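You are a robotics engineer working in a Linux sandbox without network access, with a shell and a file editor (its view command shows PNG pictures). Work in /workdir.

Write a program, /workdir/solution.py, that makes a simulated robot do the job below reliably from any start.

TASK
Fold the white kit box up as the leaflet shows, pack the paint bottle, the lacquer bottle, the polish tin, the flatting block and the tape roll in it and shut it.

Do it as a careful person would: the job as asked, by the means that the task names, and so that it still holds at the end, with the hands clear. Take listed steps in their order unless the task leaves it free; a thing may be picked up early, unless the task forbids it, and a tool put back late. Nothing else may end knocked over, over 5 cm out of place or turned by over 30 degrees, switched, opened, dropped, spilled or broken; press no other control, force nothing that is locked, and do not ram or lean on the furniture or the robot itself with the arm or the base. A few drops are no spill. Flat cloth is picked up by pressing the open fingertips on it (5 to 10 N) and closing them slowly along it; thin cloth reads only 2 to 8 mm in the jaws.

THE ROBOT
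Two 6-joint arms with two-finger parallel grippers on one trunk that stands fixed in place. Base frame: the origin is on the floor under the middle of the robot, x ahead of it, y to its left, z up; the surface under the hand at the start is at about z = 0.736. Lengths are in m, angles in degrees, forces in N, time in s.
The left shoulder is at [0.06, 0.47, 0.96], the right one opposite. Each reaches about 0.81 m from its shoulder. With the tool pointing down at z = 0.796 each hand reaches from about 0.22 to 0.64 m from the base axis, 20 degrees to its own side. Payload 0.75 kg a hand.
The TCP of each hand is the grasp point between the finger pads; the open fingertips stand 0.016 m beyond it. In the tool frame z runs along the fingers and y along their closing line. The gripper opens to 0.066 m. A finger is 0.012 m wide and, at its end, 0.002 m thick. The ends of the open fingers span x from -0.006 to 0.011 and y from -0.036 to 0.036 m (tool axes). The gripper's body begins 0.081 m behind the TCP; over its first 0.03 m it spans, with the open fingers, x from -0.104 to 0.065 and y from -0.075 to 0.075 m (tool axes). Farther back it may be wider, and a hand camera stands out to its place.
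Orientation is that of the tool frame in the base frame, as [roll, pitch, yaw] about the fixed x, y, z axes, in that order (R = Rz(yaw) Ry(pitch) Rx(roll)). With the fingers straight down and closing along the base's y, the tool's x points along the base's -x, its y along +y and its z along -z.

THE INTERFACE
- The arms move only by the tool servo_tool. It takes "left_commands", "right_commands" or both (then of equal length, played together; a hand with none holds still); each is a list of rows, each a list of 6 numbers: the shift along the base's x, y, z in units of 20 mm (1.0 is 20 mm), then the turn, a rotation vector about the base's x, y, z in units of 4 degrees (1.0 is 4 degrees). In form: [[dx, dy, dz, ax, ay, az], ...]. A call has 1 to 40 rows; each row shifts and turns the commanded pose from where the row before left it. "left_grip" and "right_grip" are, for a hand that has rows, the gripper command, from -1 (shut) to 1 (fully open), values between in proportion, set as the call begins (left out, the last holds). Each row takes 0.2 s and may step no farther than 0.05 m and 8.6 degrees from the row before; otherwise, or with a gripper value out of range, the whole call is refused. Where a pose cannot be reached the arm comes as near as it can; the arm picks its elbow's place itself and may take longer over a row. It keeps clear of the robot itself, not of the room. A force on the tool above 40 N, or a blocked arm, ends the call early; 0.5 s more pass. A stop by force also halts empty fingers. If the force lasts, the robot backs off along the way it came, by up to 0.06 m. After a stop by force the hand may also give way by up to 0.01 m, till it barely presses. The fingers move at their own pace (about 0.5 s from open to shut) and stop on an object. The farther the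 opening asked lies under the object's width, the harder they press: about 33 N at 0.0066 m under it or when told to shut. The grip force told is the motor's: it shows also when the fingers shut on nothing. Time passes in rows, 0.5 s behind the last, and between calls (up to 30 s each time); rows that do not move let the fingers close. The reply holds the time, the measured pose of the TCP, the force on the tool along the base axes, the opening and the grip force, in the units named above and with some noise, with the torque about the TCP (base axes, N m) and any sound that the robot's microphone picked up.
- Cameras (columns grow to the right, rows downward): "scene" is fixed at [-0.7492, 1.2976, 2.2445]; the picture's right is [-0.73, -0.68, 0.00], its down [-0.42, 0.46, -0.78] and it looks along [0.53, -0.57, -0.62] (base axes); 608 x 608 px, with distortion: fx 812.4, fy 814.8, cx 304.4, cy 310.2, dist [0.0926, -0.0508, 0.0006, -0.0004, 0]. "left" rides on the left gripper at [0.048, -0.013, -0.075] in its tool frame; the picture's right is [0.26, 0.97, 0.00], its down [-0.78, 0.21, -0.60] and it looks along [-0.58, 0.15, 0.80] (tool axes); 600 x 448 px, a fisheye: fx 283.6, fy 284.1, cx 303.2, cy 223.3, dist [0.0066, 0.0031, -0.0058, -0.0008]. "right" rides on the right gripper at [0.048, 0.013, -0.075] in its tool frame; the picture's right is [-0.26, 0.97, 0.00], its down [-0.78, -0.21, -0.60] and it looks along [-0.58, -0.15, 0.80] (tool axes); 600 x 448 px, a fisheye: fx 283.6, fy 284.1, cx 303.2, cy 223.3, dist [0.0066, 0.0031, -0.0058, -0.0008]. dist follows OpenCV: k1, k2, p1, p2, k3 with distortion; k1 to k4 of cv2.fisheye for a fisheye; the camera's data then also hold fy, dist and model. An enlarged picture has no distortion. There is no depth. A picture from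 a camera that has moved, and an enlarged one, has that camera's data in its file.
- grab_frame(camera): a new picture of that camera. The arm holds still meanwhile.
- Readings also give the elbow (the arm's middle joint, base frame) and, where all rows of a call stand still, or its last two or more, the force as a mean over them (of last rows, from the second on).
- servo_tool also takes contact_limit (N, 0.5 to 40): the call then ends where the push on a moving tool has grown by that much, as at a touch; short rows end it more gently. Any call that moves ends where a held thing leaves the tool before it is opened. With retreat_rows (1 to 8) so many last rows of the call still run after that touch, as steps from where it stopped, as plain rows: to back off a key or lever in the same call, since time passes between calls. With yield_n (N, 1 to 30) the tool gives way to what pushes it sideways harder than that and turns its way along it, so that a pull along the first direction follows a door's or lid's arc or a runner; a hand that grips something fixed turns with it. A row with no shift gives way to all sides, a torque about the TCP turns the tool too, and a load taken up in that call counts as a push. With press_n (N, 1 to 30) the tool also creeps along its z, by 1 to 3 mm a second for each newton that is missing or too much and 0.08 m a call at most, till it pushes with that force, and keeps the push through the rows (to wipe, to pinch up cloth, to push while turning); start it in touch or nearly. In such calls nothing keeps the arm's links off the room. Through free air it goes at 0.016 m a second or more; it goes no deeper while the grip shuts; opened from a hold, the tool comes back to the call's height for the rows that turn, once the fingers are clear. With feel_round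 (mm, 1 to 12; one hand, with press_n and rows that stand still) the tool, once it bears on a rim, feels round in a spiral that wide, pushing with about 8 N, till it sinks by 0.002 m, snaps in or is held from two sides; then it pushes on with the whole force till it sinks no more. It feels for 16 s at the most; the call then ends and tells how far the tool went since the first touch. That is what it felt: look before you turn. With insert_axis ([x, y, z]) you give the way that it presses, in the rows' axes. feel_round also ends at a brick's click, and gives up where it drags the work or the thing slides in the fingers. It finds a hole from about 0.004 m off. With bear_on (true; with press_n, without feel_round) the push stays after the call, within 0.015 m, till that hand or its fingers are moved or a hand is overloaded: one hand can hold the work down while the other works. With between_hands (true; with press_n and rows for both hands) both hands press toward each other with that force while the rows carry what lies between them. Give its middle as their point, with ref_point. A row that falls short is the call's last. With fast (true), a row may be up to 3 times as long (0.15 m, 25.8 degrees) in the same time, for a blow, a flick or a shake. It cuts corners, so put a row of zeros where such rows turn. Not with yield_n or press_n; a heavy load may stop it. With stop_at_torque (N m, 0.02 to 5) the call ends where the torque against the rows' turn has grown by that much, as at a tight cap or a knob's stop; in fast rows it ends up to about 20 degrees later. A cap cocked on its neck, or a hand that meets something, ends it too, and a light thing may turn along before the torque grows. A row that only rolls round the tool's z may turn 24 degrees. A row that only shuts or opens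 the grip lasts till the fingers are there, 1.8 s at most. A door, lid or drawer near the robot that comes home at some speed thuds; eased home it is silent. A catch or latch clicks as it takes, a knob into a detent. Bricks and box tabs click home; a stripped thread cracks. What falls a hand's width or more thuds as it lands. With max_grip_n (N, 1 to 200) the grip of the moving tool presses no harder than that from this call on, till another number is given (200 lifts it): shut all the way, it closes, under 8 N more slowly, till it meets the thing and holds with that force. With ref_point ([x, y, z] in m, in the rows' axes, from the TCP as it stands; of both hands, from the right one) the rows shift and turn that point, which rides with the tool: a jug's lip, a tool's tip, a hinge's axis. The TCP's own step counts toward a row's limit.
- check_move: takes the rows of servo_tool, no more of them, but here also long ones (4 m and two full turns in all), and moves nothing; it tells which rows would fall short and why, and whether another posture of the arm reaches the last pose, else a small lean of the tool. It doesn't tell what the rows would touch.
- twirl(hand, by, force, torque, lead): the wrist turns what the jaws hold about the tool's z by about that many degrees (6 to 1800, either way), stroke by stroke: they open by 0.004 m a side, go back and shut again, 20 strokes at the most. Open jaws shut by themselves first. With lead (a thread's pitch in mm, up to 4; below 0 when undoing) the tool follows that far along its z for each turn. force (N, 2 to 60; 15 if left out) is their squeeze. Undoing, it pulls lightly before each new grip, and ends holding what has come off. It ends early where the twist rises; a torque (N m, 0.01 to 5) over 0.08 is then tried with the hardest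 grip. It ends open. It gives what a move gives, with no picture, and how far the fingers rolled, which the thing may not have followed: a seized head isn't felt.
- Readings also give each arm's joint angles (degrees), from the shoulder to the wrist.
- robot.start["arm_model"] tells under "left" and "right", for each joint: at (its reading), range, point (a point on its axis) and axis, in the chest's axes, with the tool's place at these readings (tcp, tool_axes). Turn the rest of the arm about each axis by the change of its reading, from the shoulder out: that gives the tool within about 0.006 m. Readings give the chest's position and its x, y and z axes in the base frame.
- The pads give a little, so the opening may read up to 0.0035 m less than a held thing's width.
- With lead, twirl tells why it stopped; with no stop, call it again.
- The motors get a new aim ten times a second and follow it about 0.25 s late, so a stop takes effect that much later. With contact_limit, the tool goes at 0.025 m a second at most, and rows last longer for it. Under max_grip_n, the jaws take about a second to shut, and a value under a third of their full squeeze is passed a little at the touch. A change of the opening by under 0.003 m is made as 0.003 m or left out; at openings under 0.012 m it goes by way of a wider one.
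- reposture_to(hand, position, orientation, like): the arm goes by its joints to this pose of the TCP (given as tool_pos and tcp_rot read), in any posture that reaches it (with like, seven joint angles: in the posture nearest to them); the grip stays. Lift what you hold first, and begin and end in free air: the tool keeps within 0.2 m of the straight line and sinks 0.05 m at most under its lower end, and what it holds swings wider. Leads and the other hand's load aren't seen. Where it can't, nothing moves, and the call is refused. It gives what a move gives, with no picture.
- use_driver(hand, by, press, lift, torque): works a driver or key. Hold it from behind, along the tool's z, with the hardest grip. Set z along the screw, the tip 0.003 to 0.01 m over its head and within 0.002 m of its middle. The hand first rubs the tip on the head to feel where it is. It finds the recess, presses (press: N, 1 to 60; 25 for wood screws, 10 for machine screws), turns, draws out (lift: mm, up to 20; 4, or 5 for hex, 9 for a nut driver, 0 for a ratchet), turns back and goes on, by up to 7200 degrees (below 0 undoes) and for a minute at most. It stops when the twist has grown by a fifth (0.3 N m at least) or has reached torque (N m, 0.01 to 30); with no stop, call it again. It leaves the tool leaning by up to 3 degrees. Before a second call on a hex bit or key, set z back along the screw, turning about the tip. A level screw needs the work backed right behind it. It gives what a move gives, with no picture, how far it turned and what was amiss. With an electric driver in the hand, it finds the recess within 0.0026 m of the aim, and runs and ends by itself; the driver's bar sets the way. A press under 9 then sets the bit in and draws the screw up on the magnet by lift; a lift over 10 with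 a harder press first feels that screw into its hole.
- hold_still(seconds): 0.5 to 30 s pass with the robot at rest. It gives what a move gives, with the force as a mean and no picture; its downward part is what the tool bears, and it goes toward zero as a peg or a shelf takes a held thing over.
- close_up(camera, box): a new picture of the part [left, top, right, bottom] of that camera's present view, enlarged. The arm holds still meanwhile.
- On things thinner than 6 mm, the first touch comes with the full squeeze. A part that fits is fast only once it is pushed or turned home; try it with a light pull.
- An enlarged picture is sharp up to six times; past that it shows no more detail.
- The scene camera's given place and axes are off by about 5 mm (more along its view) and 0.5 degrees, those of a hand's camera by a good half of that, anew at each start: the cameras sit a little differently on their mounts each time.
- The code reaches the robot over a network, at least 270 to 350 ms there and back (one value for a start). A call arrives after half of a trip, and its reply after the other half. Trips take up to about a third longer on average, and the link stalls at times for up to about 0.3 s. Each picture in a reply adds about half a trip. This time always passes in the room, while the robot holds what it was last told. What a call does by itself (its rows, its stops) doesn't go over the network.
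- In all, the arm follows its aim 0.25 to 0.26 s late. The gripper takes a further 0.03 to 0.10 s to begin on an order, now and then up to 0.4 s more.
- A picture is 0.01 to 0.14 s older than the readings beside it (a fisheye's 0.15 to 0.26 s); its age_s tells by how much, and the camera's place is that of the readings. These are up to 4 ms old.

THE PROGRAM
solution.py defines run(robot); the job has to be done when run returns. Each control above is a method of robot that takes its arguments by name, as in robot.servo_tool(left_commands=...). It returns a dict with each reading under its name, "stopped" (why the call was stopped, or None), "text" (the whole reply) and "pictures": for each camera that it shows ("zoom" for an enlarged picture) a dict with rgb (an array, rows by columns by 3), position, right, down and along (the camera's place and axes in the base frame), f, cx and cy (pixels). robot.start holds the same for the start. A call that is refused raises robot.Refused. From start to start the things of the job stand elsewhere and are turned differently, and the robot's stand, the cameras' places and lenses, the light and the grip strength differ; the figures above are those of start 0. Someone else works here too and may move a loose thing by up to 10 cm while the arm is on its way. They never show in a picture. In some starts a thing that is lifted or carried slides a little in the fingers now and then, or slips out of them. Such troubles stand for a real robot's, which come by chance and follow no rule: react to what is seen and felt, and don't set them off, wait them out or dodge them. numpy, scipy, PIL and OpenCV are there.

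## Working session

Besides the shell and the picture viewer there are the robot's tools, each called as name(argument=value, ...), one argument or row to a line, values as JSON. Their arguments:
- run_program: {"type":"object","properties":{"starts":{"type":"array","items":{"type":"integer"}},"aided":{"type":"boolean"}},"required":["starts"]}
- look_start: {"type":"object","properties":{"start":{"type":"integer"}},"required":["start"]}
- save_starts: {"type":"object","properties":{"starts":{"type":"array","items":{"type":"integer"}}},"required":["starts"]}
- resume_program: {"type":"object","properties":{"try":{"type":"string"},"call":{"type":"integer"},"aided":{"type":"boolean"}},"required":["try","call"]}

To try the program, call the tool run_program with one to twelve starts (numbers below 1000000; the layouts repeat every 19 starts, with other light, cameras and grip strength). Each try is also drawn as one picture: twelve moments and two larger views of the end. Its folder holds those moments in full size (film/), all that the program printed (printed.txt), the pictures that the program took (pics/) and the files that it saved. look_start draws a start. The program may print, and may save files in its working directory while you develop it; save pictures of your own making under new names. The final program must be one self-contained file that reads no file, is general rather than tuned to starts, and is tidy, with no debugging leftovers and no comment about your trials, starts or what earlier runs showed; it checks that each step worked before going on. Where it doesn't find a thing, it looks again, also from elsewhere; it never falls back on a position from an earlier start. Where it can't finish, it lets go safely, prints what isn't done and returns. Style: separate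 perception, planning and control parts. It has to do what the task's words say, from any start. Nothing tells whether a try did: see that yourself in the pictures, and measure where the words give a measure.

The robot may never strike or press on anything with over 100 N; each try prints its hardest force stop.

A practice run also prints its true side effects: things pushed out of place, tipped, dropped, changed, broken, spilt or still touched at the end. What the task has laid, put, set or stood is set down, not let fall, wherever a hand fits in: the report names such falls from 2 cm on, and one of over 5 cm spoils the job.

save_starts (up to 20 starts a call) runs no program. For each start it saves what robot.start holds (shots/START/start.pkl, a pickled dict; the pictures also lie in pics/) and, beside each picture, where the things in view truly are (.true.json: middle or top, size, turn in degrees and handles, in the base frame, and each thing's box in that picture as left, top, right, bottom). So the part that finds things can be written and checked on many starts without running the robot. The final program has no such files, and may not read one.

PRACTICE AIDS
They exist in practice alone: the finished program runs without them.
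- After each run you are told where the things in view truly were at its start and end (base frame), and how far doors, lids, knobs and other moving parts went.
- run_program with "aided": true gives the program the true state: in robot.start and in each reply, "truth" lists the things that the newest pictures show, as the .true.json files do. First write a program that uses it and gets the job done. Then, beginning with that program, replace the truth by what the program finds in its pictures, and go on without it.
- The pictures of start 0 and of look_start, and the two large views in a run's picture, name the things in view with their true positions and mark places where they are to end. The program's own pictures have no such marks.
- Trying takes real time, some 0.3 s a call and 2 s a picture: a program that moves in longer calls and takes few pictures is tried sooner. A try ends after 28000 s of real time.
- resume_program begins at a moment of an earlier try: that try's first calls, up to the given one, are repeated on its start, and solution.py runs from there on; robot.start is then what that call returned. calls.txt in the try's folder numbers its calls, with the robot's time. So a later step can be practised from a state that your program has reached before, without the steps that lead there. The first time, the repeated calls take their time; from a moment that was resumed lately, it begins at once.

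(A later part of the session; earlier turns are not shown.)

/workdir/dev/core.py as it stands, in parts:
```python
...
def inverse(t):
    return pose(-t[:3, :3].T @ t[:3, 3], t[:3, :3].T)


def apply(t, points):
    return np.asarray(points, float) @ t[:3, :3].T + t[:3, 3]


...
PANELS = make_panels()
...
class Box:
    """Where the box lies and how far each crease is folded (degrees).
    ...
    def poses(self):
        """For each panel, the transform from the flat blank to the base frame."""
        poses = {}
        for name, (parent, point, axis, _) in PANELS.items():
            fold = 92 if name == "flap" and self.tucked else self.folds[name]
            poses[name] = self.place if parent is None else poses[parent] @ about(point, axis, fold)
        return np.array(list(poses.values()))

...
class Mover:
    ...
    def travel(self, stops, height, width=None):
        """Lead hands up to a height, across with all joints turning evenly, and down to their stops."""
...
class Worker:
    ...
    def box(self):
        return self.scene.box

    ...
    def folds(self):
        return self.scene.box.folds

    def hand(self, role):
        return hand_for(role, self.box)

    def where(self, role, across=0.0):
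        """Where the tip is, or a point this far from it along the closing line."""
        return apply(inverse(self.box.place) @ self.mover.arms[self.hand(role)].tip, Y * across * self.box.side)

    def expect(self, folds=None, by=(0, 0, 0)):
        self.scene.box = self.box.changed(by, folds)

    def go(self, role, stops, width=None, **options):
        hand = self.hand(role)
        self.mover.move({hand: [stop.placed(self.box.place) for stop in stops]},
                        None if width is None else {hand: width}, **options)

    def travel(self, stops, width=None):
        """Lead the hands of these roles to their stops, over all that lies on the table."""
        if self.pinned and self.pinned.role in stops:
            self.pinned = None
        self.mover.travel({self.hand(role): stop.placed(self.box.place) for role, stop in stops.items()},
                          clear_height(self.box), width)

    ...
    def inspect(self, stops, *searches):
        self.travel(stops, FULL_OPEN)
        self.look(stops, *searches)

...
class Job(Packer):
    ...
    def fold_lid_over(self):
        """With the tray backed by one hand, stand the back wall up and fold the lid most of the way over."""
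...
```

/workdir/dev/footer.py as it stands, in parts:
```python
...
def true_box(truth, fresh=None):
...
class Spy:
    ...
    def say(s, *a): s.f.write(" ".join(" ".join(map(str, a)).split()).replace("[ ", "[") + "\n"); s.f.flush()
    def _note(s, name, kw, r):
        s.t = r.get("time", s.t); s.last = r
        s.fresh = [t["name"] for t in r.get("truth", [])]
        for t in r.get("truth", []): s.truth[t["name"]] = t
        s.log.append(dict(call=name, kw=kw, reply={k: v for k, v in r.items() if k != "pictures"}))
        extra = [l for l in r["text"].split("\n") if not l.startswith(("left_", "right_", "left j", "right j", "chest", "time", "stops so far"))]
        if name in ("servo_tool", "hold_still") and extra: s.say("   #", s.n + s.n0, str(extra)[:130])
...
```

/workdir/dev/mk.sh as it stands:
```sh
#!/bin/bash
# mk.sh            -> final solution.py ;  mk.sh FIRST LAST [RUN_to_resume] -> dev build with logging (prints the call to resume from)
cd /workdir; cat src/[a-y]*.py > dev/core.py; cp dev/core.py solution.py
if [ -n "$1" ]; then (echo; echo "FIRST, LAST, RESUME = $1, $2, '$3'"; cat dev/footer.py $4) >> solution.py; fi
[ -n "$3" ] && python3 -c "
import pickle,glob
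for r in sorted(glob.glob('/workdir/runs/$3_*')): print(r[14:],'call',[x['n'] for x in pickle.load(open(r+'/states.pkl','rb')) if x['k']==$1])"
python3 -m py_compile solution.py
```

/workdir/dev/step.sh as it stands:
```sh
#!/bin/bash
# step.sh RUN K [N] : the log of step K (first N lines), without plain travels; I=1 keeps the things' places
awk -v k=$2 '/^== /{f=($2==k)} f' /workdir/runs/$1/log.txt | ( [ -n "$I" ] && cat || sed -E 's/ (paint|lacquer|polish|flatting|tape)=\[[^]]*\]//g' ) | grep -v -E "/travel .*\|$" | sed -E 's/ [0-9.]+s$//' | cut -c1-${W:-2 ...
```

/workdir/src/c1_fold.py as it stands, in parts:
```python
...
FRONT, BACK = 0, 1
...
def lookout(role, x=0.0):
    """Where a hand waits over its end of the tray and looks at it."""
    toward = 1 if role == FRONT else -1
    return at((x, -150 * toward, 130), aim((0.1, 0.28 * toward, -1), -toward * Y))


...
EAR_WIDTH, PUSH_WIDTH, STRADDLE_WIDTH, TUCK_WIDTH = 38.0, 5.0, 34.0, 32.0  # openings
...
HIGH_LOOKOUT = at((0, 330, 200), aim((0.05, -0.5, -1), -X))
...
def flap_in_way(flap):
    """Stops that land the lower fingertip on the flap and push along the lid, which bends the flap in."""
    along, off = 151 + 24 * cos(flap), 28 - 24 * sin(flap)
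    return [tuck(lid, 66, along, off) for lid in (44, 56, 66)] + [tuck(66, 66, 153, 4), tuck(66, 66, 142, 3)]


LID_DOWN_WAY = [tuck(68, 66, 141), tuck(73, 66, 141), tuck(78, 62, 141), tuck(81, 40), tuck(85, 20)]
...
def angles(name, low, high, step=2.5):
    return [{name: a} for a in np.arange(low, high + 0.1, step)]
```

```bash
cd /workdir && for s in 33 36 39 40 43 44 49 42; do echo "-- $s"; dev/step.sh 087_start$s 21 | grep -v LOOK | grep "fold_lid\|tuck" | head -7 | sed 's/shut\///' | cut -c1-170; done
```

```text
-- 33
547 fold_lid_over r[-1 -93 33] e[-1 -1 -1] F[-7 -6 6] w60 |
549 fold_lid_over l[0 115 79] e[0 1 -4] F[-8 7 6] w6 | back=70 lid=8
550 fold_lid_over l[1 96 67] e[1 2 -3] F[-7 9 4] w34 | back=90 lid=6
551 fold_lid_over l[7 72 58] e[7 5 -1] F[-7 12 6] w34 | lid=52 be-=90 box=[421 -42 0 0]
552 fold_lid_over r[2 -149 149] e[1 -1 3] F[-1 0 -8] w60 | lid=50 box=[419 -46 0 0]
555 tuck_flap_in l[3 75 57] e[3 1 -2] F[-7 7 5] w34 r[3 -58 99] e[3 -4 -2] F[-6 -9 5] w32 | lid=67 flap=101
556 tuck_flap_in l[2 76 57] e[2 1 -2] F[-6 6 3] w34 r[0 -71 59] e[0 2 -1] F[-9 -8 2] w32 | lid=85 flap=94
-- 36
545 fold_lid_over r[0 -94 31] e[0 -1 -3] F[-7 -4 5] w60 |
547 fold_lid_over l[2 116 80] e[2 2 -3] F[-6 6 6] w5 | back=70 lid=8
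548 fold_lid_over l[2 97 67] e[2 3 -3] F[-7 8 5] w34 | back=88 be-=90
549 fold_lid_over l[7 72 58] e[7 5 -1] F[-5 12 6] w34 | back=90 lid=49 be+=90 box=[400 -54 -2 0]
550 fold_lid_over r[3 -149 148] e[2 -1 2] F[-2 0 -6] w60 | lid=46 box=[398 -59 -1 0]
552 tuck_flap_in/travel l[10 71 62] e[10 4 3] F[-4 15 13] w34 r[5 -43 178] e[5 -7 8] F[-15 -22 9] w32 | lid=34 flap=70 box=[405 -63 0 0]
553 tuck_flap_in l[7 76 57] e[7 3 -2] F[-1 8 6] w34 r[3 -55 106] e[3 -1 5] F[-8 -10 3] w32 | back=84 lid=58 flap=130 box=[406 -60 1 0]
-- 39
518 fold_lid_over r[0 -92 32] e[-1 0 -2] F[-6 -4 6] w60 |
520 fold_lid_over l[0 115 80] e[0 1 -3] F[-7 8 5] w5 | back=71 lid=6
521 fold_lid_over l[1 97 67] e[1 3 -4] F[-8 9 4] w34 | back=90
522 fold_lid_over l[5 73 57] e[5 6 -2] F[-7 13 6] w34 | lid=52 box=[411 -43 -1 0]
523 fold_lid_over r[0 -148 146] e[-1 1 0] F[-1 1 -8] w60 | lid=49 box=[410 -48 0 0]
526 tuck_flap_in l[1 75 57] e[1 1 -2] F[-6 8 5] w35 r[1 -57 101] e[1 -4 0] F[-8 -10 5] w32 | lid=66 flap=102
527 tuck_flap_in l[1 76 57] e[1 1 -2] F[-6 6 4] w35 r[0 -72 60] e[0 0 0] F[-9 -8 4] w32 | lid=85 flap=94
-- 40
493 fold_lid_over r[-1 -93 33] e[-1 0 -1] F[-6 -5 6] w60 |
495 fold_lid_over l[0 115 82] e[0 1 -2] F[-6 6 5] w4 | back=71 lid=7
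496 fold_lid_over l[0 97 68] e[0 2 -2] F[-8 9 5] w34 | back=89
497 fold_lid_over l[5 73 59] e[5 6 0] F[-9 15 8] w34 | lid=50 fe-=91 box=[399 -48 0 0]
498 fold_lid_over r[0 -147 149] e[-1 1 3] F[0 2 -8] w60 | lid=47 box=[398 -52 0 0]
500 tuck_flap_in/travel l[7 71 64] e[7 4 5] F[-7 16 14] w34 r[6 -44 178] e[6 -7 8] F[-14 -22 9] w33 | lid=35 flap=65 box=[404 -56 2 0]
501 tuck_flap_in l[7 76 59] e[7 4 1] F[-2 8 6] w34 r[2 -54 106] e[2 0 5] F[-6 -9 4] w32 | back=85 lid=55 flap=127 box=[404 -54 2 0]
-- 43
491 fold_lid_over r[1 -93 33] e[0 -1 -1] F[-8 -6 5] w60 |
493 fold_lid_over l[-2 116 79] e[-2 2 -4] F[-9 8 5] w5 | back=69 lid=8
494 fold_lid_over l[-1 97 67] e[-1 3 -3] F[-9 10 4] w33 | back=88 lid=6 be+=90 box=[399 -40 0 0]
495 fold_lid_over l[5 73 58] e[5 6 -1] F[-9 14 5] w33 | back=90 lid=49 box=[399 -43 0 0]
496 fold_lid_over r[1 -149 148] e[0 -1 2] F[0 2 -7] w60 | lid=46 box=[398 -47 0 0]
498 tuck_flap_in/travel l[7 72 62] e[7 5 3] F[-8 17 13] w34 r[6 -42 179] e[6 -5 11] F[-14 -22 11] w33 | lid=34 flap=62 box=[403 -50 2 0]
499 tuck_flap_in l[9 79 57] e[9 8 -2] F[-2 10 7] w35 r[6 -56 109] e[6 -2 8] F[-5 -10 3] w31 | back=86 lid=58 flap=127 box=[409 -42 2 0]
-- 44
512 fold_lid_over r[-2 -94 33] e[-2 -2 -1] F[-8 -6 5] w60 |
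514 fold_lid_over l[-2 116 80] e[-2 2 -3] F[-6 5 5] w6 | back=69 lid=8
515 fold_lid_over l[-1 97 67] e[-1 3 -3] F[-8 10 6] w34 | back=88 lid=6 box=[399 -42 -1 0]
516 fold_lid_over l[5 72 59] e[5 5 0] F[-8 13 7] w34 | back=90 lid=50 be-=90
517 fold_lid_over r[1 -147 148] e[0 1 2] F[-2 1 -9] w60 | box=[398 -46 -1 0]
520 tuck_flap_in l[1 76 58] e[1 2 -1] F[-5 7 5] w34 r[2 -59 98] e[2 -5 -3] F[-9 -11 5] w32 | lid=67 flap=100
521 tuck_flap_in l[1 76 58] e[1 1 -1] F[-4 6 5] w34 r[1 -72 59] e[1 0 -1] F[-10 -8 3] w32 | lid=85 flap=94
-- 49
567 fold_lid_over r[1 -93 34] e[0 0 0] F[-8 -5 6] w60 |
569 fold_lid_over l[0 115 80] e[0 1 -4] F[-8 8 4] w5 | back=71 lid=6
570 fold_lid_over l[0 97 66] e[0 3 -4] F[-8 9 5] w33 | back=90 be-=90
571 fold_lid_over l[5 73 57] e[5 6 -2] F[-8 13 6] w33 | lid=52 box=[412 -45 0 0]
572 fold_lid_over r[2 -147 148] e[1 1 1] F[1 1 -8] w60 | lid=48 box=[411 -50 0 0]
574 tuck_flap_in/travel l[5 68 60] e[5 1 2] F[-4 8 7] w34 r[2 -41 168] e[2 -4 -1] F[-10 -12 0] w32 | lid=41 flap=77 box=[414 -54 1 0]
575 tuck_flap_in l[1 74 58] e[1 -1 -1] F[-3 6 5] w34 r[2 -57 102] e[2 -4 1] F[-8 -10 5] w33 | lid=66 flap=103 box=[414 -51 1 0]
-- 42
482 fold_lid_over r[-1 -93 32] e[-1 -1 -2] F[-7 -5 5] w60 |
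484 fold_lid_over l[0 115 80] e[0 1 -3] F[-10 6 5] w4 | back=70 lid=7
485 fold_lid_over l[0 98 66] e[0 4 -4] F[-8 9 5] w33 | back=88 be-=90 box=[412 -39 1 0]
486 fold_lid_over l[4 73 57] e[4 6 -2] F[-8 13 7] w33 | back=90 lid=51 box=[412 -41 1 0]
487 fold_lid_over r[1 -150 147] e[0 -2 1] F[-1 1 -8] w60 | lid=48 box=[411 -44 1 0]
490 tuck_flap_in l[1 77 56] e[1 3 -3] F[-7 11 6] w34 r[4 -61 99] e[4 -7 -2] F[-9 -14 6] w33 | back=88 lid=78 flap=78
491 tuck_flap_in l[0 76 55] e[0 3 -3] F[-6 8 4] w34 r[0 -73 59] e[0 0 -1] F[-9 -9 3] w32 | back=91 lid=85 flap=44 be+=93 be-=93
```

```bash
cd /workdir && for s in 36 43 42; do echo "-- $s"; dev/step.sh 087_start$s 21 | sed -n '8,22p' | sed 's/shut\///' | cut -c1-170; done; for s in 33 36 37 39 40 42 43 44 49; do dev/step.sh 087_start$s 13 | grep LOOK | tail -1 | grep -o "flap=.*"; done; for s in 32 35 38 45 47 48; do echo "-- $s"; dev/step.sh 079_start$s 21 | grep "tuck" | head -3 | sed 's/shut\///' | cut -c1-170; done
```

```text
-- 36
552 tuck_flap_in/travel l[10 71 62] e[10 4 3] F[-4 15 13] w34 r[5 -43 178] e[5 -7 8] F[-15 -22 9] w32 | lid=34 flap=70 box=[405 -63 0 0]
553 tuck_flap_in l[7 76 57] e[7 3 -2] F[-1 8 6] w34 r[3 -55 106] e[3 -1 5] F[-8 -10 3] w32 | back=84 lid=58 flap=130 box=[406 -60 1 0]
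554 tuck_flap_in l[6 74 58] e[6 1 -1] F[-2 5 3] w34 r[1 -72 66] e[1 1 6] F[-10 -12 2] w32 | back=88 lid=53 flap=123
555 inspect/travel r[2 -70 87] e[1 1 7] F[0 -1 -8] w32 | back=90 lid=48 flap=118
556 inspect/travel r[0 -148 138] e[0 2 8] F[9 8 -3] w66 | lid=44 flap=70 box=[405 -62 0 0]
LOOK [557] ok fit [79] [401.5 -56. 1.2] d[-3.5 6. 1.2] back=86(90) lid=65(44)
560 tuck_flap_in l[7 82 56] e[11 6 -3] F[1 10 6] w35 r[10 -68 103] e[10 -14 2] F[-12 -24 12] w30 | back=85 lid=72 box=[414 -56 2 0]
561 tuck_flap_in l[2 72 56] e[6 2 -3] F[-1 5 4] w34 r[1 -74 62] e[1 -1 2] F[-9 -9 2] w32 | back=90 lid=84 flap=53 box=[412 -56 1 0]
562 inspect/travel r[1 -74 83] e[0 0 3] F[-2 -1 -6] w32 | lid=76 flap=58
563 inspect/travel r[1 -148 134] e[1 2 4] F[10 7 -3] w66 | back=86 lid=58 w+=94 w-=94 box=[411 -61 1 0]
LOOK [564] ok fit [70] [407.5 -55.1 1.8] d[-3.5 5.9 0.8] back=65(86) lid=80(58)
567 tuck_flap_in l[-5 76 56] e[4 0 -3] F[-2 5 4] w34 r[1 -57 98] e[1 -3 -3] F[-8 -9 4] w32 | lid=71 flap=101
568 tuck_flap_in l[-6 76 56] e[3 0 -3] F[-2 4 5] w34 r[0 -73 60] e[0 0 0] F[-10 -8 2] w32 | lid=88 flap=90
LOOK [571] ok fit [101] [407.5 -54.9 1.9] d[-3.5 6.1 0.9] back=90(87) lid=86(88)
LOOK [574, 575] ok fit [94] [407.7 -55.4 1.9] d[-3.3 5.6 0.9] back=89(87) lid=87(88)
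-- 43
498 tuck_flap_in/travel l[7 72 62] e[7 5 3] F[-8 17 13] w34 r[6 -42 179] e[6 -5 11] F[-14 -22 11] w33 | lid=34 flap=62 box=[403 -50 2 0]
499 tuck_flap_in l[9 79 57] e[9 8 -2] F[-2 10 7] w35 r[6 -56 109] e[6 -2 8] F[-5 -10 3] w31 | back=86 lid=58 flap=127 box=[409 -42 2 0]
500 tuck_flap_in l[4 71 57] e[4 4 -2] F[-5 9 4] w34 r[3 -73 67] e[3 -1 7] F[-8 -13 3] w31 | back=90 lid=53 flap=130 box=[406 -43 2 0]
501 inspect/travel r[5 -72 87] e[2 1 7] F[0 -2 -7] w32 | lid=49 flap=121 box=[407 -45 2 0]
502 inspect/travel r[-1 -147 137] e[-1 3 7] F[10 8 -3] w66 | lid=45 flap=71 box=[404 -49 1 0]
LOOK [503] ok fit [78] [411.2 -49.1 0.9] d[7.2 -0.1 -0.1] back=86(90) lid=65(45)
506 tuck_flap_in l[2 82 56] e[7 8 -3] F[-3 14 6] w35 r[10 -66 106] e[10 -12 5] F[-11 -24 11] w30 | back=85 lid=72 box=[414 -42 3 0]
507 tuck_flap_in l[-2 73 56] e[4 4 -3] F[-4 8 3] w34 r[3 -73 62] e[3 -1 2] F[-8 -10 4] w32 | back=90 lid=84 flap=54
508 inspect/travel r[3 -72 84] e[1 1 4] F[-2 -1 -6] w32 | lid=76 flap=61 box=[412 -44 3 0]
509 inspect/travel r[-1 -149 133] e[-1 1 3] F[10 8 -2] w66 | back=87 lid=58 w+=92 w-=94 box=[412 -47 3 0]
LOOK [510] ok fit [100] [418.7 -47.7 3.4] d[6.7 -0.7 0.4] back=86(87) lid=60(58)
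513 tuck_flap_in l[-9 76 56] e[1 2 -3] F[-5 6 3] w34 r[0 -56 99] e[0 -3 -3] F[-9 -8 4] w32 | lid=70 flap=103
514 tuck_flap_in l[-9 76 56] e[0 2 -3] F[-6 5 3] w34 r[0 -71 59] e[0 2 -1] F[-10 -9 2] w32 | lid=88 flap=90
LOOK [517] ok fit [95] [419. -48. 3.8] d[7. 0. 0.8] back=90(87) lid=87(89)
LOOK [520, 521] ok fit [89] [418.9 -49.8 3.6] d[6.9 -1.8 0.6] back=86(87) lid=90(89?)
-- 42
490 tuck_flap_in l[1 77 56] e[1 3 -3] F[-7 11 6] w34 r[4 -61 99] e[4 -7 -2] F[-9 -14 6] w33 | back=88 lid=78 flap=78
491 tuck_flap_in l[0 76 55] e[0 3 -3] F[-6 8 4] w34 r[0 -73 59] e[0 0 -1] F[-9 -9 3] w32 | back=91 lid=85 flap=44 be+=93 be-=93
492 inspect/travel r[0 -73 79] e[0 0 -1] F[-1 -2 -7] w32 | lid=78 be+=91 be-=90
493 inspect/travel r[-1 -149 131] e[-1 1 1] F[11 8 -3] w66 | back=86 lid=60 box=[412 -46 1 0]
LOOK [494] ok fit [88] [410. -50.2 1.5] d[-2. -4.2 0.5] back=86(86) lid=60(60)
497 tuck_flap_in l[2 77 55] e[1 3 -4] F[-6 9 5] w34 r[4 -60 99] e[4 -7 -3] F[-10 -14 5] w33 | lid=79 flap=73
498 tuck_flap_in l[2 75 55] e[0 3 -4] F[-6 7 4] w34 r[0 -73 60] e[0 -1 -1] F[-10 -10 4] w32 | back=90 lid=86 flap=44 box=[413 -43 1 0]
499 inspect/travel r[0 -74 80] e[-1 -1 0] F[0 -1 -7] w32 | lid=78
500 inspect/travel r[-1 -149 131] e[-1 1 1] F[11 8 -4] w66 | back=86 lid=61 box=[413 -47 1 0]
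LOOK [501] ok fit [86] [411.3 -50.1 0.5] d[-1.7 -3.1 -0.5] back=72(86) lid=75(61)
504 tuck_flap_in l[0 77 55] e[1 3 -4] F[-7 9 5] w34 r[4 -60 100] e[4 -6 -1] F[-9 -13 6] w33 | lid=79 flap=67 box=[414 -45 1 0]
505 tuck_flap_in l[-1 75 55] e[0 3 -4] F[-6 7 4] w34 r[1 -72 61] e[1 0 0] F[-10 -10 2] w32 | back=89 lid=86 flap=44 box=[414 -43 1 0]
506 inspect/travel r[3 -72 81] e[2 1 1] F[1 1 -5] w32 | lid=79 flap=46
507 inspect/travel r[0 -149 132] e[0 1 2] F[11 8 -3] w66 | back=85 lid=62 box=[414 -47 1 0]
LOOK [508] ok fit [75] [412.2 -50.6 0.4] d[-1.8 -3.6 -0.6] back=73(85) lid=76(62)
flap=56(52)
flap=57(55)
flap=58(54)
flap=13(14)
flap=55(53)
flap=57(54)
flap=59(57)
flap=55(54)
flap=57(55)
-- 32
450 tuck_flap_in l[0 75 56] e[0 1 -3] F[-7 8 6] w35 r[2 -59 100] e[2 -5 -2] F[-7 -10 6] w32 | lid=67 flap=100
451 tuck_flap_in l[0 76 56] e[0 1 -3] F[-6 6 4] w34 r[1 -71 61] e[1 1 1] F[-8 -8 2] w32 | lid=85 flap=94
-- 35
433 tuck_flap_in l[1 75 56] e[1 2 -3] F[-7 9 5] w34 r[2 -58 100] e[2 -4 -1] F[-8 -10 5] w32 | lid=67 flap=101
434 tuck_flap_in l[1 76 56] e[1 2 -3] F[-6 7 4] w34 r[1 -71 59] e[1 1 -1] F[-7 -8 3] w31 | lid=85 flap=94
-- 38
440 tuck_flap_in l[1 75 56] e[1 0 -3] F[-7 9 6] w34 r[2 -58 98] e[2 -4 -3] F[-8 -11 5] w32 | lid=67 flap=101
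441 tuck_flap_in l[1 76 56] e[1 0 -3] F[-6 7 5] w34 r[0 -71 59] e[0 2 -1] F[-8 -8 2] w32 | lid=85 flap=94
-- 45
462 tuck_flap_in/travel l[5 -46 173] e[5 -9 3] F[-14 23 6] w34 r[9 72 65] e[9 4 7] F[-8 -17 16] w34 | lid=38 flap=55 box=[400 44 -1 0]
463 tuck_flap_in l[16 -70 115] e[0 0 0] F[2 0 0] w34 r[15 82 63] e[0 0 0] F[2 -1 2] w34 | back=84 lid=67 box=[408 41 -2 0]
481 tuck_flap_in/travel l[6 -47 174] e[6 -10 3] F[-14 23 5] w34 r[7 68 68] e[7 1 9] F[-8 -16 16] w34 | lid=38 flap=56 be+=90 be-=90 box=[416 48 -4 0]
-- 47
464 tuck_flap_in/travel l[6 69 63] e[6 2 4] F[-5 10 8] w35 r[3 -39 169] e[3 -3 0] F[-10 -12 0] w32 | lid=40 flap=78 box=[400 -49 2 0]
465 tuck_flap_in l[1 74 58] e[1 0 -1] F[-5 8 5] w35 r[1 -57 99] e[1 -3 -2] F[-8 -10 5] w32 | lid=67 flap=105 box=[399 -47 2 0]
466 tuck_flap_in l[1 76 58] e[1 0 -1] F[-4 5 5] w34 r[0 -71 59] e[0 2 -1] F[-10 -9 3] w32 | lid=86 flap=93
-- 48
481 tuck_flap_in l[0 75 56] e[0 2 -3] F[-6 8 5] w34 r[3 -57 99] e[3 -3 -3] F[-6 -10 5] w32 | back=89 lid=68 flap=103
482 tuck_flap_in l[0 76 56] e[0 2 -3] F[-6 7 6] w34 r[2 -73 60] e[2 0 0] F[-7 -7 4] w31 | lid=86 flap=93
```

```bash
cd /workdir && cat src/d_control.py; sed -n '1,100p' src/c1_fold.py
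```

```text
# ============================================================== control

GIVE = np.radians([0.3, 0.48, 0.25, 0, 0, 0])  # a joint's lag for each N m of its motor
STIFFNESS = np.array([130, 265, 227, 100, 150, 50])  # N m a radian, against what the tip touches
LAG_RISING = np.radians([0.1, 0.95, 0.38, 0.1, 0.1, 0.1])  # how far a joint trails its aim
LAG_FALLING = np.radians([0.1, 1.5, 0.42, 0.1, 0.1, 0.1])


class Arm:
    """What is known of one arm: readings, the last command, and how both differ from the truth."""

    def __init__(self, name, reply, calibration):
        self.name, self.calibration = name, calibration
        self.read(reply)
        self.command = forward(name, self.q - sag(name, self.q))
        self.lead = np.zeros(6)
        self.planned = self.q.copy()
        self.goal = Stop(self.tip)
        self.doubt = 1.0  # of the command

    def read(self, reply):
        get = lambda key: np.array(reply[f"{self.name}_{key}"], float)
        axes = Rotation.from_euler("xyz", get("tcp_rot"), degrees=True).as_matrix()
        self.reading = pose(get("tool_pos") * 1000, axes) @ TIP
        self.q = joints_for(self.name, self.reading)
        self.force = get("mean force" if f"{self.name}_mean force" in reply else "ft_force")
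        self.width = float(get("width")) * 1000
        self.pinching = self.width > 1 and get("grip_force") > 4

    @property
    def tip(self):
        return self.calibration.tip(self.name, self.q)

    def solve(self, tip):
        """The joint readings at which the tip truly has this pose."""
        q = joints_for(self.name, tip)
        for _ in range(2):
            q = joints_for(self.name, tip @ inverse(self.calibration.tip(self.name, q)) @ forward(self.name, q))
        return q

    def learn_drift(self):
        """In free air, the motors' torque tells where their aim really lies."""
        _, points, axes = chain(self.name, self.q)
        lag = -GIVE * (np.cross(axes, points[4] - points) @ self.force) / 1000
        self.lead[1:3] = lag[1:3]
        self.command = blend(self.command, forward(self.name, self.q + self.lead - sag(self.name, self.q)), self.doubt)
        self.doubt = max(0.3, self.doubt / 2)
        self.planned = self.q.copy()

    def restart(self):
        """After a stop, the robot takes its commands from where it stands."""
        self.command, self.goal, self.planned, self.doubt = self.reading, Stop(self.tip), self.q.copy(), 1.0

    def rest_of(self, way):
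        return way[np.argmin([np.linalg.norm(gap(self.tip, stop.tip)[0]) for stop in way]):]

    def command_for(self, tip, push):
        """The pose to command so that the tip, held back by friction, arrives here and pushes with this force."""
        q = self.solve(tip)
        _, points, axes = chain(self.name, q)
        q = q + np.cross(axes, tip[:3, 3] - points) @ push / 1000 / STIFFNESS
        step = q - self.planned
        share = np.clip(np.abs(step) / np.radians(0.1), 0, 1)
        self.lead += share * (np.where(step > 0, LAG_RISING, -LAG_FALLING) - self.lead)
        self.planned = q
        margin = np.radians(0.5)
        return forward(self.name, np.clip(q + self.lead - sag(self.name, q), JOINT_LOW + margin, JOINT_HIGH - margin))


class Trouble(Exception):
    """A move was cut short, or a check failed."""


class Slip(Trouble):
    """Something has left the fingers."""


class Overload(Trouble):
    """The tool has met too much resistance."""


def check(condition, complaint):
    if not condition:
        raise Trouble(complaint)


class Mover:
    """Turns stops into servo rows, and keeps the readings."""

    def __init__(self, robot, calibration):
        self.robot = robot
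        self.arms = {hand: Arm(hand, robot.start, calibration) for hand in HANDS}
        self.clicks = 0

    def move(self, ways=None, widths=None, speed=120.0, rest=1, free=False, **options):
        """Lead each hand through its stops, in step with the other one; free says that they end in free air."""
        ways, widths = ways or {}, widths or {}
        carrying = any(self.arms[hand].pinching for hand in ways.keys() - widths.keys())
        pressing = {hand: [arm.goal] for hand, arm in self.arms.items() if hand not in ways and arm.goal.push.any()}
        for again in range(4):
            try:
                if again and pressing:
                    self.play(pressing, {}, 40, 1)
                self.play(ways, widths, speed, rest, **options)
                break
            except Slip:  # card that is only pushed may leave the fingers without harm
                if carrying or again == 3:
                    raise
                ways = {hand: self.arms[hand].rest_of(way) for hand, way in ways.items()}
        for hand in ways if free else []:
            self.arms[hand].learn_drift()

    def play(self, ways, widths, speed, rest, **options):
        rows = []
        for k in range(max(map(len, ways.values()), default=0)):
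            rows += self.leg({hand: way[k] for hand, way in ways.items() if k < len(way)}, speed)
        rows += [{}] * rest
        for hand, width in widths.items():
            options[f"{hand}_grip"] = float(np.clip(2 * width / FULL_OPEN - 1, -1, 1))
        while rows:
            commands = {f"{hand}_commands": [row.get(hand, [0.0] * 6) for row in rows[:40]] for hand in ways | widths}
            rows = rows[self.servo(**commands, **options):]

    def servo(self, **arguments):
        """Returns how many rows are done with: the robot ends a call at a row that falls short."""
        try:
            reply = self.robot.servo_tool(**arguments)
        except self.robot.Refused as refusal:
            self.stopped(str(refusal))
        self.take(reply)
        short = re.search(r"\(row (\d+):.*?short by ([\d.]+) m", reply["text"])
        if short and float(short[2]) > 0.012:
            self.stopped("a pose is out of reach")
        return int(short[1]) if short else 40

    def leg(self, stops, speed):
        starts = {hand: self.arms[hand].goal for hand in stops}
        count = steps_for([gap(starts[hand].tip, stop.tip) for hand, stop in stops.items()], speed * 0.2, 6.5)
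        rows = []
        for share in np.arange(1, count + 1) / count:
            rows += self.rows_to({hand: self.arms[hand].command_for(blend(starts[hand].tip, stop.tip, share),
                                                                    starts[hand].push * (1 - share) + stop.push * share)
                                  for hand, stop in stops.items()})
        for hand, stop in stops.items():
            self.arms[hand].goal = stop
        return rows

    def rows_to(self, commands):
        to_tcp = inverse(TIP)
        gaps = {hand: gap(self.arms[hand].command @ to_tcp, command @ to_tcp) for hand, command in commands.items()}
        count = steps_for(gaps.values(), 49, 8.5)
        for hand, command in commands.items():
            self.arms[hand].command = command
        return [{hand: (np.r_[shift / 20, np.degrees(spin) / 4] / count).tolist()
                 for hand, (shift, spin) in gaps.items()}] * count

    def take(self, reply):
        self.clicks += reply["text"].count("click")
        for arm in self.arms.values():
            arm.read(reply)
        if reply["stopped"]:
            self.stopped(reply["stopped"])

    def stopped(self, reason):
        for arm in self.arms.values():
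            arm.restart()
        raise (Slip if "left the tool" in reason else Overload if "force" in reason else Trouble)(reason)

    def wait(self, seconds):
        self.take(self.robot.hold_still(seconds=seconds))

    def grip(self, hand, width, rest=4, force=200.0):
        """Set the opening with the arm at rest; returns the opening reached."""
        if self.arms[hand].pinching:
            self.arms[hand].doubt = 1.0
        self.move(widths={hand: width}, rest=rest, max_grip_n=force)
        return self.arms[hand].width

    def settle(self, hand):
        arm = self.arms[hand]
        for _ in range(2):
            if np.linalg.norm(gap(arm.tip, arm.goal.tip)[0]) > 2:
                self.move({hand: [arm.goal]}, free=True)

    def travel(self, stops, height, width=None):
        """Lead hands up to a height, across with all joints turning evenly, and down to their stops."""
        def raised(tip):
            return pose(Z * max(height - tip[2, 3], 0)) @ tip

        low = [hand for hand in stops if self.arms[hand].goal.tip[2, 3] < height - 3]
        if low:
            self.move({hand: [Stop(self.arms[hand].tip), Stop(raised(self.arms[hand].tip))] for hand in low}, free=True)
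        ways = {}
        for hand, stop in stops.items():
            a, b = joints_for(hand, self.arms[hand].goal.tip), joints_for(hand, raised(stop.tip))
            between = np.linspace(a, b, int(np.degrees(np.abs(b - a).max()) / 25) + 2)[1:-1]
            ways[hand] = [Stop(raised(forward(hand, q))) for q in between] + [Stop(raised(stop.tip)), stop]
        self.move(ways, {hand: width for hand in stops if width is not None}, speed=160, free=True)

    def view(self, hand):
        view = View(self.robot.grab_frame(camera=hand)["pictures"][hand], hand, self.arms[hand].q)
        view.place = self.arms[hand].calibration.camera(view)
        return view


def steps_for(gaps, length, degrees):
    return int(max(max(np.linalg.norm(shift) / length, np.degrees(np.linalg.norm(spin)) / degrees) for shift, spin in gaps)) + 1


# ============================================================== planning: what the arms can do

HAND_CORNERS = np.array([(0, 75, -100), (0, -75, -100), (-115, 24, -115), (-115, -24, -115), (62, 0, -100)])


def strain(hand, tip):
    """0 for a tip pose that the arm takes with ease, well clear of the trunk; more, the farther it is from that."""
    q = np.degrees(joints_for(hand, tip))
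    beyond = (q[1] - 66, 18 - q[2], 20 - q[4], q[4] - 118, abs(q[5]) - 163, 180 - apply(tip, HAND_CORNERS)[:, 0].min())
    return sum(max(b, 0) for b in beyond)


def way_strain(hand, tips):
    rolls = [joints_for(hand, tip)[5] for tip in tips]
    return max(strain(hand, tip) for tip in tips) + 100 * (np.abs(np.diff(rolls)) > np.pi).any()


class Stop(NamedTuple):
    """A pose for the tip, and the force (N) that it is to push with there."""
    tip: np.ndarray
    push: np.ndarray = np.zeros(3)

    def placed(self, frame):
        """This stop of a frame that may be mirrored, in the base frame."""
        return Stop(frame @ self.tip * (1, np.sign(np.linalg.det(frame)), 1, 1), frame[:3, :3] @ self.push)


def at(point, axes, contact=(0, 0, 0), push=(0, 0, 0)):
    """The stop that puts a point of the hand (contact, in tool axes from the tip) here."""
    return Stop(pose(point, axes) @ pose(-np.array(contact)), np.array(push, float))


def own_side(hand, origin):
    """A frame in which stops laid out for the right hand serve this hand."""
    return pose(origin, np.diag([1, -np.sign(SHOULDER[hand][1]), 1]))


def survey_stops(hand, shift):
    """Stops from which a hand's camera sees its half of the table."""
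    stops = [at((x, -380 + shift, 290), aim((lean, 0, -1), -X)) for x, lean in ((330, -0.2), (430, 0), (510, 0.2))]
    return [stop.placed(own_side(hand, Z * ROUGH_TABLE_HEIGHT)) for stop in stops]


def rest_stop(hand):
    return at((350, -330, 170), aim((0.1, 0.15, -1), -X - Y)).placed(own_side(hand, Z * ROUGH_TABLE_HEIGHT))


def clear_height(box):
    """The height at which the fingertips pass over the box and the things."""
    return max(box.carry(EDGE_PANEL, EDGE_POINT)[:, 2].max(), box.height + 25) + 22


def calibration_stops(hand, blank):
    """Stops from which a hand's camera sees the blank, in postures like those of the work."""
    x, y, z = apply(blank.place, Y * 70)
    frame = own_side(hand, (np.clip(x, 350, 430), np.clip(y, -60, 60) if y * SHOULDER[hand][1] > 0 else 0, z))
    return [at(point, aim((*lean, -1), under)).placed(frame) for point, lean, under in (
        ((0, -150, 150), (0.1, 0.1), -Y), ((-80, -90, 70), (0, 0.2), -Y), ((70, -110, 70), (0.1, 0.5), -Y),
        ((40, -120, 120), (-0.2, 0.3), X - Y), ((0, -20, 90), (0.15, 0.7), -Y), ((0, -150, 70), (0.1, 1.1), -Y),
        ((20, -60, 110), (0.5, 0.4), -X - Y), ((-90, -80, 90), (0.05, 0.9), -X), ((-100, -130, 110), (0, 0.1), -X))]


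# ============================================================== planning: folding
# All in the box frame. The front hand works from the front wall's side, the back hand from the lid's.

FRONT, BACK = 0, 1
WALL_HEIGHT = 53.0
PRIED, RAISED = 10.0, 11.0  # the folds from which a finger gets under a panel, and under the lid
BLANK_SPOT, LID_SPOT = (409, -55, "side-"), (403, -120, "wing-")  # for folding the walls, and the lid
SPOT_SLACK = np.array([6, 12, 3])
TRAY_Y = -40  # for packing


def hand_for(role, box):
    return "right" if (role == FRONT) == (box.side > 0) else "left"


def lookout(role, x=0.0):
    """Where a hand waits over its end of the tray and looks at it."""
    toward = 1 if role == FRONT else -1
    return at((x, -150 * toward, 130), aim((0.1, 0.28 * toward, -1), -toward * Y))


def lid_lookout(x=0.0):
    return at((x, 345, 150), aim((0.05, -0.4, -1), -Y))


class Hold(NamedTuple):
    """A hand's shut fingertips pinning the card to the table."""
    role: int
    point: tuple
    along: tuple
    under: tuple

    def stop(self, height, force=0.0):
        return at((*self.point, height), aim(self.along, np.array(self.under)), push=-Z * force)


def drag_hold(role, blank, spot):
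    """The easiest hold with which a hand slides its end of the blank to the spot."""
```

```bash
cd /workdir && grep -n "WIDTH" src/c1_fold.py | head; cat > exp/s1.py <<'EOF'
def experiment(job, d):
    front, both = {FRONT: lookout(FRONT)}, {role: lookout(role) for role in (FRONT, BACK)}
    job.inspect(front | {BACK: HIGH_LOOKOUT}, angles("back", 0, 60))
    off = job.box.spot - true_box(d.truth)["spot"]
    def tell():
        t = true_box(d.truth, d.fresh); b = Box(t["spot"] + off, job.box.height, job.box.side, t["folds"]); b.tucked = False
        k = list(PANELS).index("flap"); kl = list(PANELS).index("lid")
        a = job.mover.arms[job.hand(FRONT)]; o = []
        for s, kk, y0 in ((-1, k, 300.4), (1, kl, 137.4)):
            p = apply(inverse(b.poses[kk]) @ a.tip, Y * s * a.width / 2 * b.side); o.append((p[1:] - (y0, 0)).round(1))
        d.say("    low on flap", o[0], "up on lid", o[1], "back %.1f lid %.1f flap %.1f" % tuple(t["folds"][n] for n in ("back", "lid", "flap")), "box err", (job.box.spot - b.spot).round(1))
    job.fold_lid_over(); tell()
    way = flap_in_way(job.folds["flap"])
    job.travel({FRONT: way[0]}, TUCK_WIDTH); tell()
    for stops in (way[1:], LID_DOWN_WAY):
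        job.expect(by=np.r_[job.box.place[:2, 1] * (job.where(BACK, STRADDLE_WIDTH / 2)[1] - 88), 0])
        for stop in stops:
            job.go(FRONT, [stop], speed=50); tell()
EOF
dev/mk.sh 21 21 087 exp/s1.py
```

```text
184:EAR_WIDTH, PUSH_WIDTH, STRADDLE_WIDTH, TUCK_WIDTH = 38.0, 5.0, 34.0, 32.0  # openings
200:        return at(point - face * (1.5 + 6 * abs(axes[:, 0] @ face)), axes, (0, s * t * EAR_WIDTH / 2, 0))
289:    way = [behind_lid(max(back, b), max(lid, l), lean, along, PUSH_WIDTH) for b, l, lean, along in pushes]
290:    first = behind_lid(back, lid, *pushes[0][2:], PUSH_WIDTH, 16)
291:    straddle = [behind_lid(b, l, lean, along, STRADDLE_WIDTH)
299:    return at(on_lid("lid", 137.4 + along, -1.5 - off, 90.3, lid), axes, (0, TUCK_WIDTH / 2, 0))
087_start33 call [519]
087_start34 call [469]
087_start36 call [538]
087_start37 call [501]
087_start39 call [513]
087_start40 call [488]
087_start41 call [564]
087_start42 call [477]
087_start43 call [486]
087_start44 call [507]
087_start46 call []
087_start49 call [562]
```

resume_program(
  try="087_start42",
  call=477,
  aided=true,
)

```text
start 42: the program ran to its end; ended at 1109 s after 22 calls; force stops 0; side effects: kit box back is still touched; kit box lid is still touched; picture: runs/088_start42/film.png
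truly, at the start (base frame, m): white kit box middle [0.369, -0.116, 0.733], turned 11.0 degrees; paint bottle middle [0.317, -0.388, 0.742], turned -111.0 degrees; white kit box inside top [0.368, -0.114, 0.734], turned 11.0 degrees; lacquer bottle middle [0.304, -0.492, 0.742], turned 40.0 degrees; polish tin middle [0.509, -0.397, 0.741], turned -84.0 degrees; flatting block middle [0.405, 0.342, 0.741], turned -79.0 degrees; tape roll middle [0.384, 0.449, 0.74], turned -152.0 degrees; white kit box lid middle [0.328, 0.1, 0.733], turned to 0.0 degrees (shut 90.0, open 0.0); white kit box back wall middle [0.348, -0.005, 0.733], turned to -0.0 degrees (shut 90.0, open 0.0); white kit box right lid wing middle [0.437, 0.124, 0.733], turned to 0.0 degrees (shut 90.0, open 0.0); white kit box right back ear middle [0.468, 0.017, 0.733], turned to 0.0 degrees (shut 90.0, open 0.0); white kit box left lid wing middle [0.217, 0.082, 0.733], turned to 0.0 degrees (shut 90.0, open 0.0); white kit box left back ear middle [0.228, -0.029, 0.733], turned to 0.0 degrees (shut 90.0, open 0.0); white kit box lid flap middle [0.309, 0.201, 0.733], turned to 0.0 degrees (shut 90.0, open 0.0); white kit box inner wall middle [0.401, -0.282, 0.733], turned to -0.0 degrees (shut 90.0, open 0.0); white kit box wall top middle [0.395, -0.254, 0.733], turned to -0.0 degrees (shut 90.0, open 0.0)
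truly, at the end (base frame, m): white kit box middle [0.413, -0.046, 0.733], turned 2.0 degrees; paint bottle middle [0.355, -0.074, 0.745], turned -88.0 degrees; white kit box inside top [0.412, -0.044, 0.734], turned 2.0 degrees; lacquer bottle middle [0.401, -0.073, 0.745], turned 92.0 degrees; polish tin middle [0.457, -0.077, 0.745], turned -172.0 degrees; flatting block middle [0.453, -0.01, 0.744], turned -88.0 degrees; tape roll middle [0.376, -0.004, 0.743], turned -60.0 degrees; white kit box wall top middle [0.415, -0.13, 0.785], turned to 78.4 degrees (shut 90.0, open 0.0); white kit box lid flap middle [0.415, -0.121, 0.777], turned to 90.4 degrees (shut 90.0, open 0.0); white kit box back wall middle [0.41, 0.042, 0.759], turned to 87.2 degrees (shut 90.0, open 0.0); white kit box inner wall middle [0.415, -0.126, 0.76], turned to 100.6 degrees (shut 90.0, open 0.0); white kit box front wall middle [0.415, -0.133, 0.759], turned to 89.5 degrees (shut 90.0, open 0.0); white kit box right back ear middle [0.478, 0.039, 0.759], turned to 89.4 degrees (shut 90.0, open 0.0); white kit box lid middle [0.412, -0.038, 0.791], turned to 88.0 degrees (shut 90.0, open 0.0); white kit box left back ear middle [0.341, 0.035, 0.759], turned to 89.4 degrees (shut 90.0, open 0.0); white kit box right front ear middle [0.483, -0.127, 0.759], turned to 89.6 degrees (shut 90.0, open 0.0)
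truly, parts that move: white kit box lid turns from 90 (shut) to 0 (open) degrees: 0 at the start, -2.2 to 88 on the way, 88 at the end; white kit box back wall turns from 90 (shut) to 0 (open) degrees: -0 at the start, -0 to 90.5 on the way, 87.2 at the end; white kit box right lid wing turns from 90 (shut) to 0 (open) degrees: 0 at the start, 0 to 162.9 on the way, 97 at the end; white kit box right back ear turns from 90 (shut) to 0 (open) degrees: 0 at the start, -7.4 to 150 on the way, 89.4 at the end; white kit box left lid wing turns from 90 (shut) to 0 (open) degrees: 0 at the start, 0 to 160.5 on the way, 95.5 at the end; white kit box left back ear turns from 90 (shut) to 0 (open) degrees: 0 at the start, -7.9 to 146.9 on the way, 89.4 at the end; white kit box lid flap turns from 90 (shut) to 0 (open) degrees: 0 at the start, 0 to 93.5 on the way, 90.4 at the end; white kit box inner wall turns from 90 (shut) to 0 (open) degrees: -0 at the start, -0 to 120.6 on the way, 100.6 at the end
```

```bash
cd /workdir && cut -c1-170 runs/088*/log.txt
```

```text
== 21 experiment call 477 t=1061
478 inspect/travel l[-1 332 196] e[-1 2 -4] F[-11 3 -3] w66 r[-2 -150 125] e[-2 0 -5] F[0 1 2] w66 | front=90 rim=78 inner=100 back=21 lid=-2 flap=52 s+=89 fe+=90 s-=89 f
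LOOK [2, 3] ok fit [67 67 67] [410.1 -40.8 0.9] d[-1.9 -3.8 -0.1] back=20(21) 1.3s
481 fold_lid_over/travel r[-3 -151 138] e[-1 -1 0] F[0 0 -8] w66 | w+=97 w-=96
482 fold_lid_over/travel r[-1 -130 44] e[-2 -1 -2] F[-8 -4 5] w60 |
483 experiment/fold_lid_over r[-1 -93 31] e[-2 -1 -3] F[-8 -5 6] w60 | be-=88
484 fold_lid_over/travel l[-3 342 49] e[-3 2 -4] F[-8 1 6] w4 |
485 experiment/fold_lid_over l[-1 116 80] e[-1 2 -3] F[-9 7 6] w4 | back=71 lid=7 be+=89
486 experiment/fold_lid_over l[-1 98 67] e[-1 4 -3] F[-9 9 6] w33 | back=88 be-=90 tape=[376 4 743 -60 0]
487 experiment/fold_lid_over l[4 73 57] e[4 6 -2] F[-10 14 7] w33 | back=90 lid=53 box=[413 -40 1 0] paint=[355 -67 745 -88 0] lacquer=[401 -67 745 91 0] polish=[457 -71 
488 experiment/fold_lid_over r[-1 -148 146] e[-2 0 0] F[-2 2 -8] w60 | lid=50 box=[412 -44 2 0] paint=[354 -71 745 -88 0] lacquer=[400 -70 745 91 0] polish=[456 -75 745 -
low on flap [99.5 -17.4] up on lid [234. 71.4] back 90.5 lid 50.4 flap 51.6 box err [0. 7. -1.]
489 experiment/travel r[0 -150 161] e[1 -2 1] F[0 -1 -7] w60 |
490 experiment/travel r[1 -37 167] e[1 0 -2] F[-10 -10 -1] w32 |
low on flap [3. -8.9] up on lid [155.7 -30.7] back 90.5 lid 50.3 flap 51.6 box err [0. 7. -1.]
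491 experiment r[0 -57 143] e[0 2 2] F[11 9 -3] w32 | lid=57
low on flap [17.8 -2.1] up on lid [162.1 -16.1] back 90.5 lid 57.0 flap 51.8 box err [0.1 1.6 -1. ]
492 experiment r[-1 -72 113] e[-1 0 -2] F[2 1 6] w32 | lid=68 flap=54
low on flap [19.5 -1.6] up on lid [161.5 -13.7] back 90.5 lid 67.7 flap 54.4 box err [0.1 1.6 -1. ]
493 experiment r[0 -67 104] e[0 -3 -2] F[-10 -9 6] w32 | flap=77
low on flap [20. -1.5] up on lid [154.3 -9.6] back 90.1 lid 68.9 flap 76.8 box err [0.1 0.6 -1. ]
494 experiment r[5 -61 99] e[5 -7 -3] F[-8 -13 6] w33 | back=88 lid=75 flap=88 lacquer=[402 -70 745 92 0]
low on flap [11.3 -1. ] up on lid [147.3 -16.6] back 88.2 lid 74.9 flap 88.4 box err [-0.9 0.6 -1. ]
495 experiment r[5 -61 91] e[5 -5 -2] F[2 -4 5] w33 | back=86 lid=79 box=[414 -44 2 0] paint=[356 -72 745 -88 0] polish=[458 -75 745 -172 0]
low on flap [14. -0.9] up on lid [147.1 -14. ] back 86.2 lid 78.7 flap 89.7 box err [-1.9 1. -1. ]
496 experiment r[3 -64 78] e[3 -5 -3] F[2 -2 6] w32 | lid=82 flap=93
low on flap [16.9 -0.9] up on lid [146.5 -11.1] back 86.6 lid 82.2 flap 93.3 box err [-0.9 1. 0. ]
497 experiment r[1 -66 66] e[1 -4 -2] F[1 -2 6] w32 | lid=85
low on flap [21.3 -0.9] up on lid [146.1 -6.2] back 86.9 lid 84.6 flap 91.8 box err [-0.9 1. 0. ]
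498 experiment r[0 -70 66] e[0 -1 0] F[0 -1 -6] w32 | flap=92 box=[412 -46 2 0] paint=[355 -74 745 -88 0] lacquer=[401 -73 745 92 0] polish=[457 -77 745 -172 0] flatting=
low on flap [18.6 -7. ] up on lid [144.8 -1.8] back 86.9 lid 84.5 flap 91.7 box err [0.1 3. -1. ]
499 experiment r[0 -72 60] e[0 1 0] F[-9 -9 4] w32 | lid=88
low on flap [9.3 -10.4] up on lid [143.3 -1.9] back 87.2 lid 88.0 flap 90.4 box err [-0.9 3. -1. ]
== END t=1109
```

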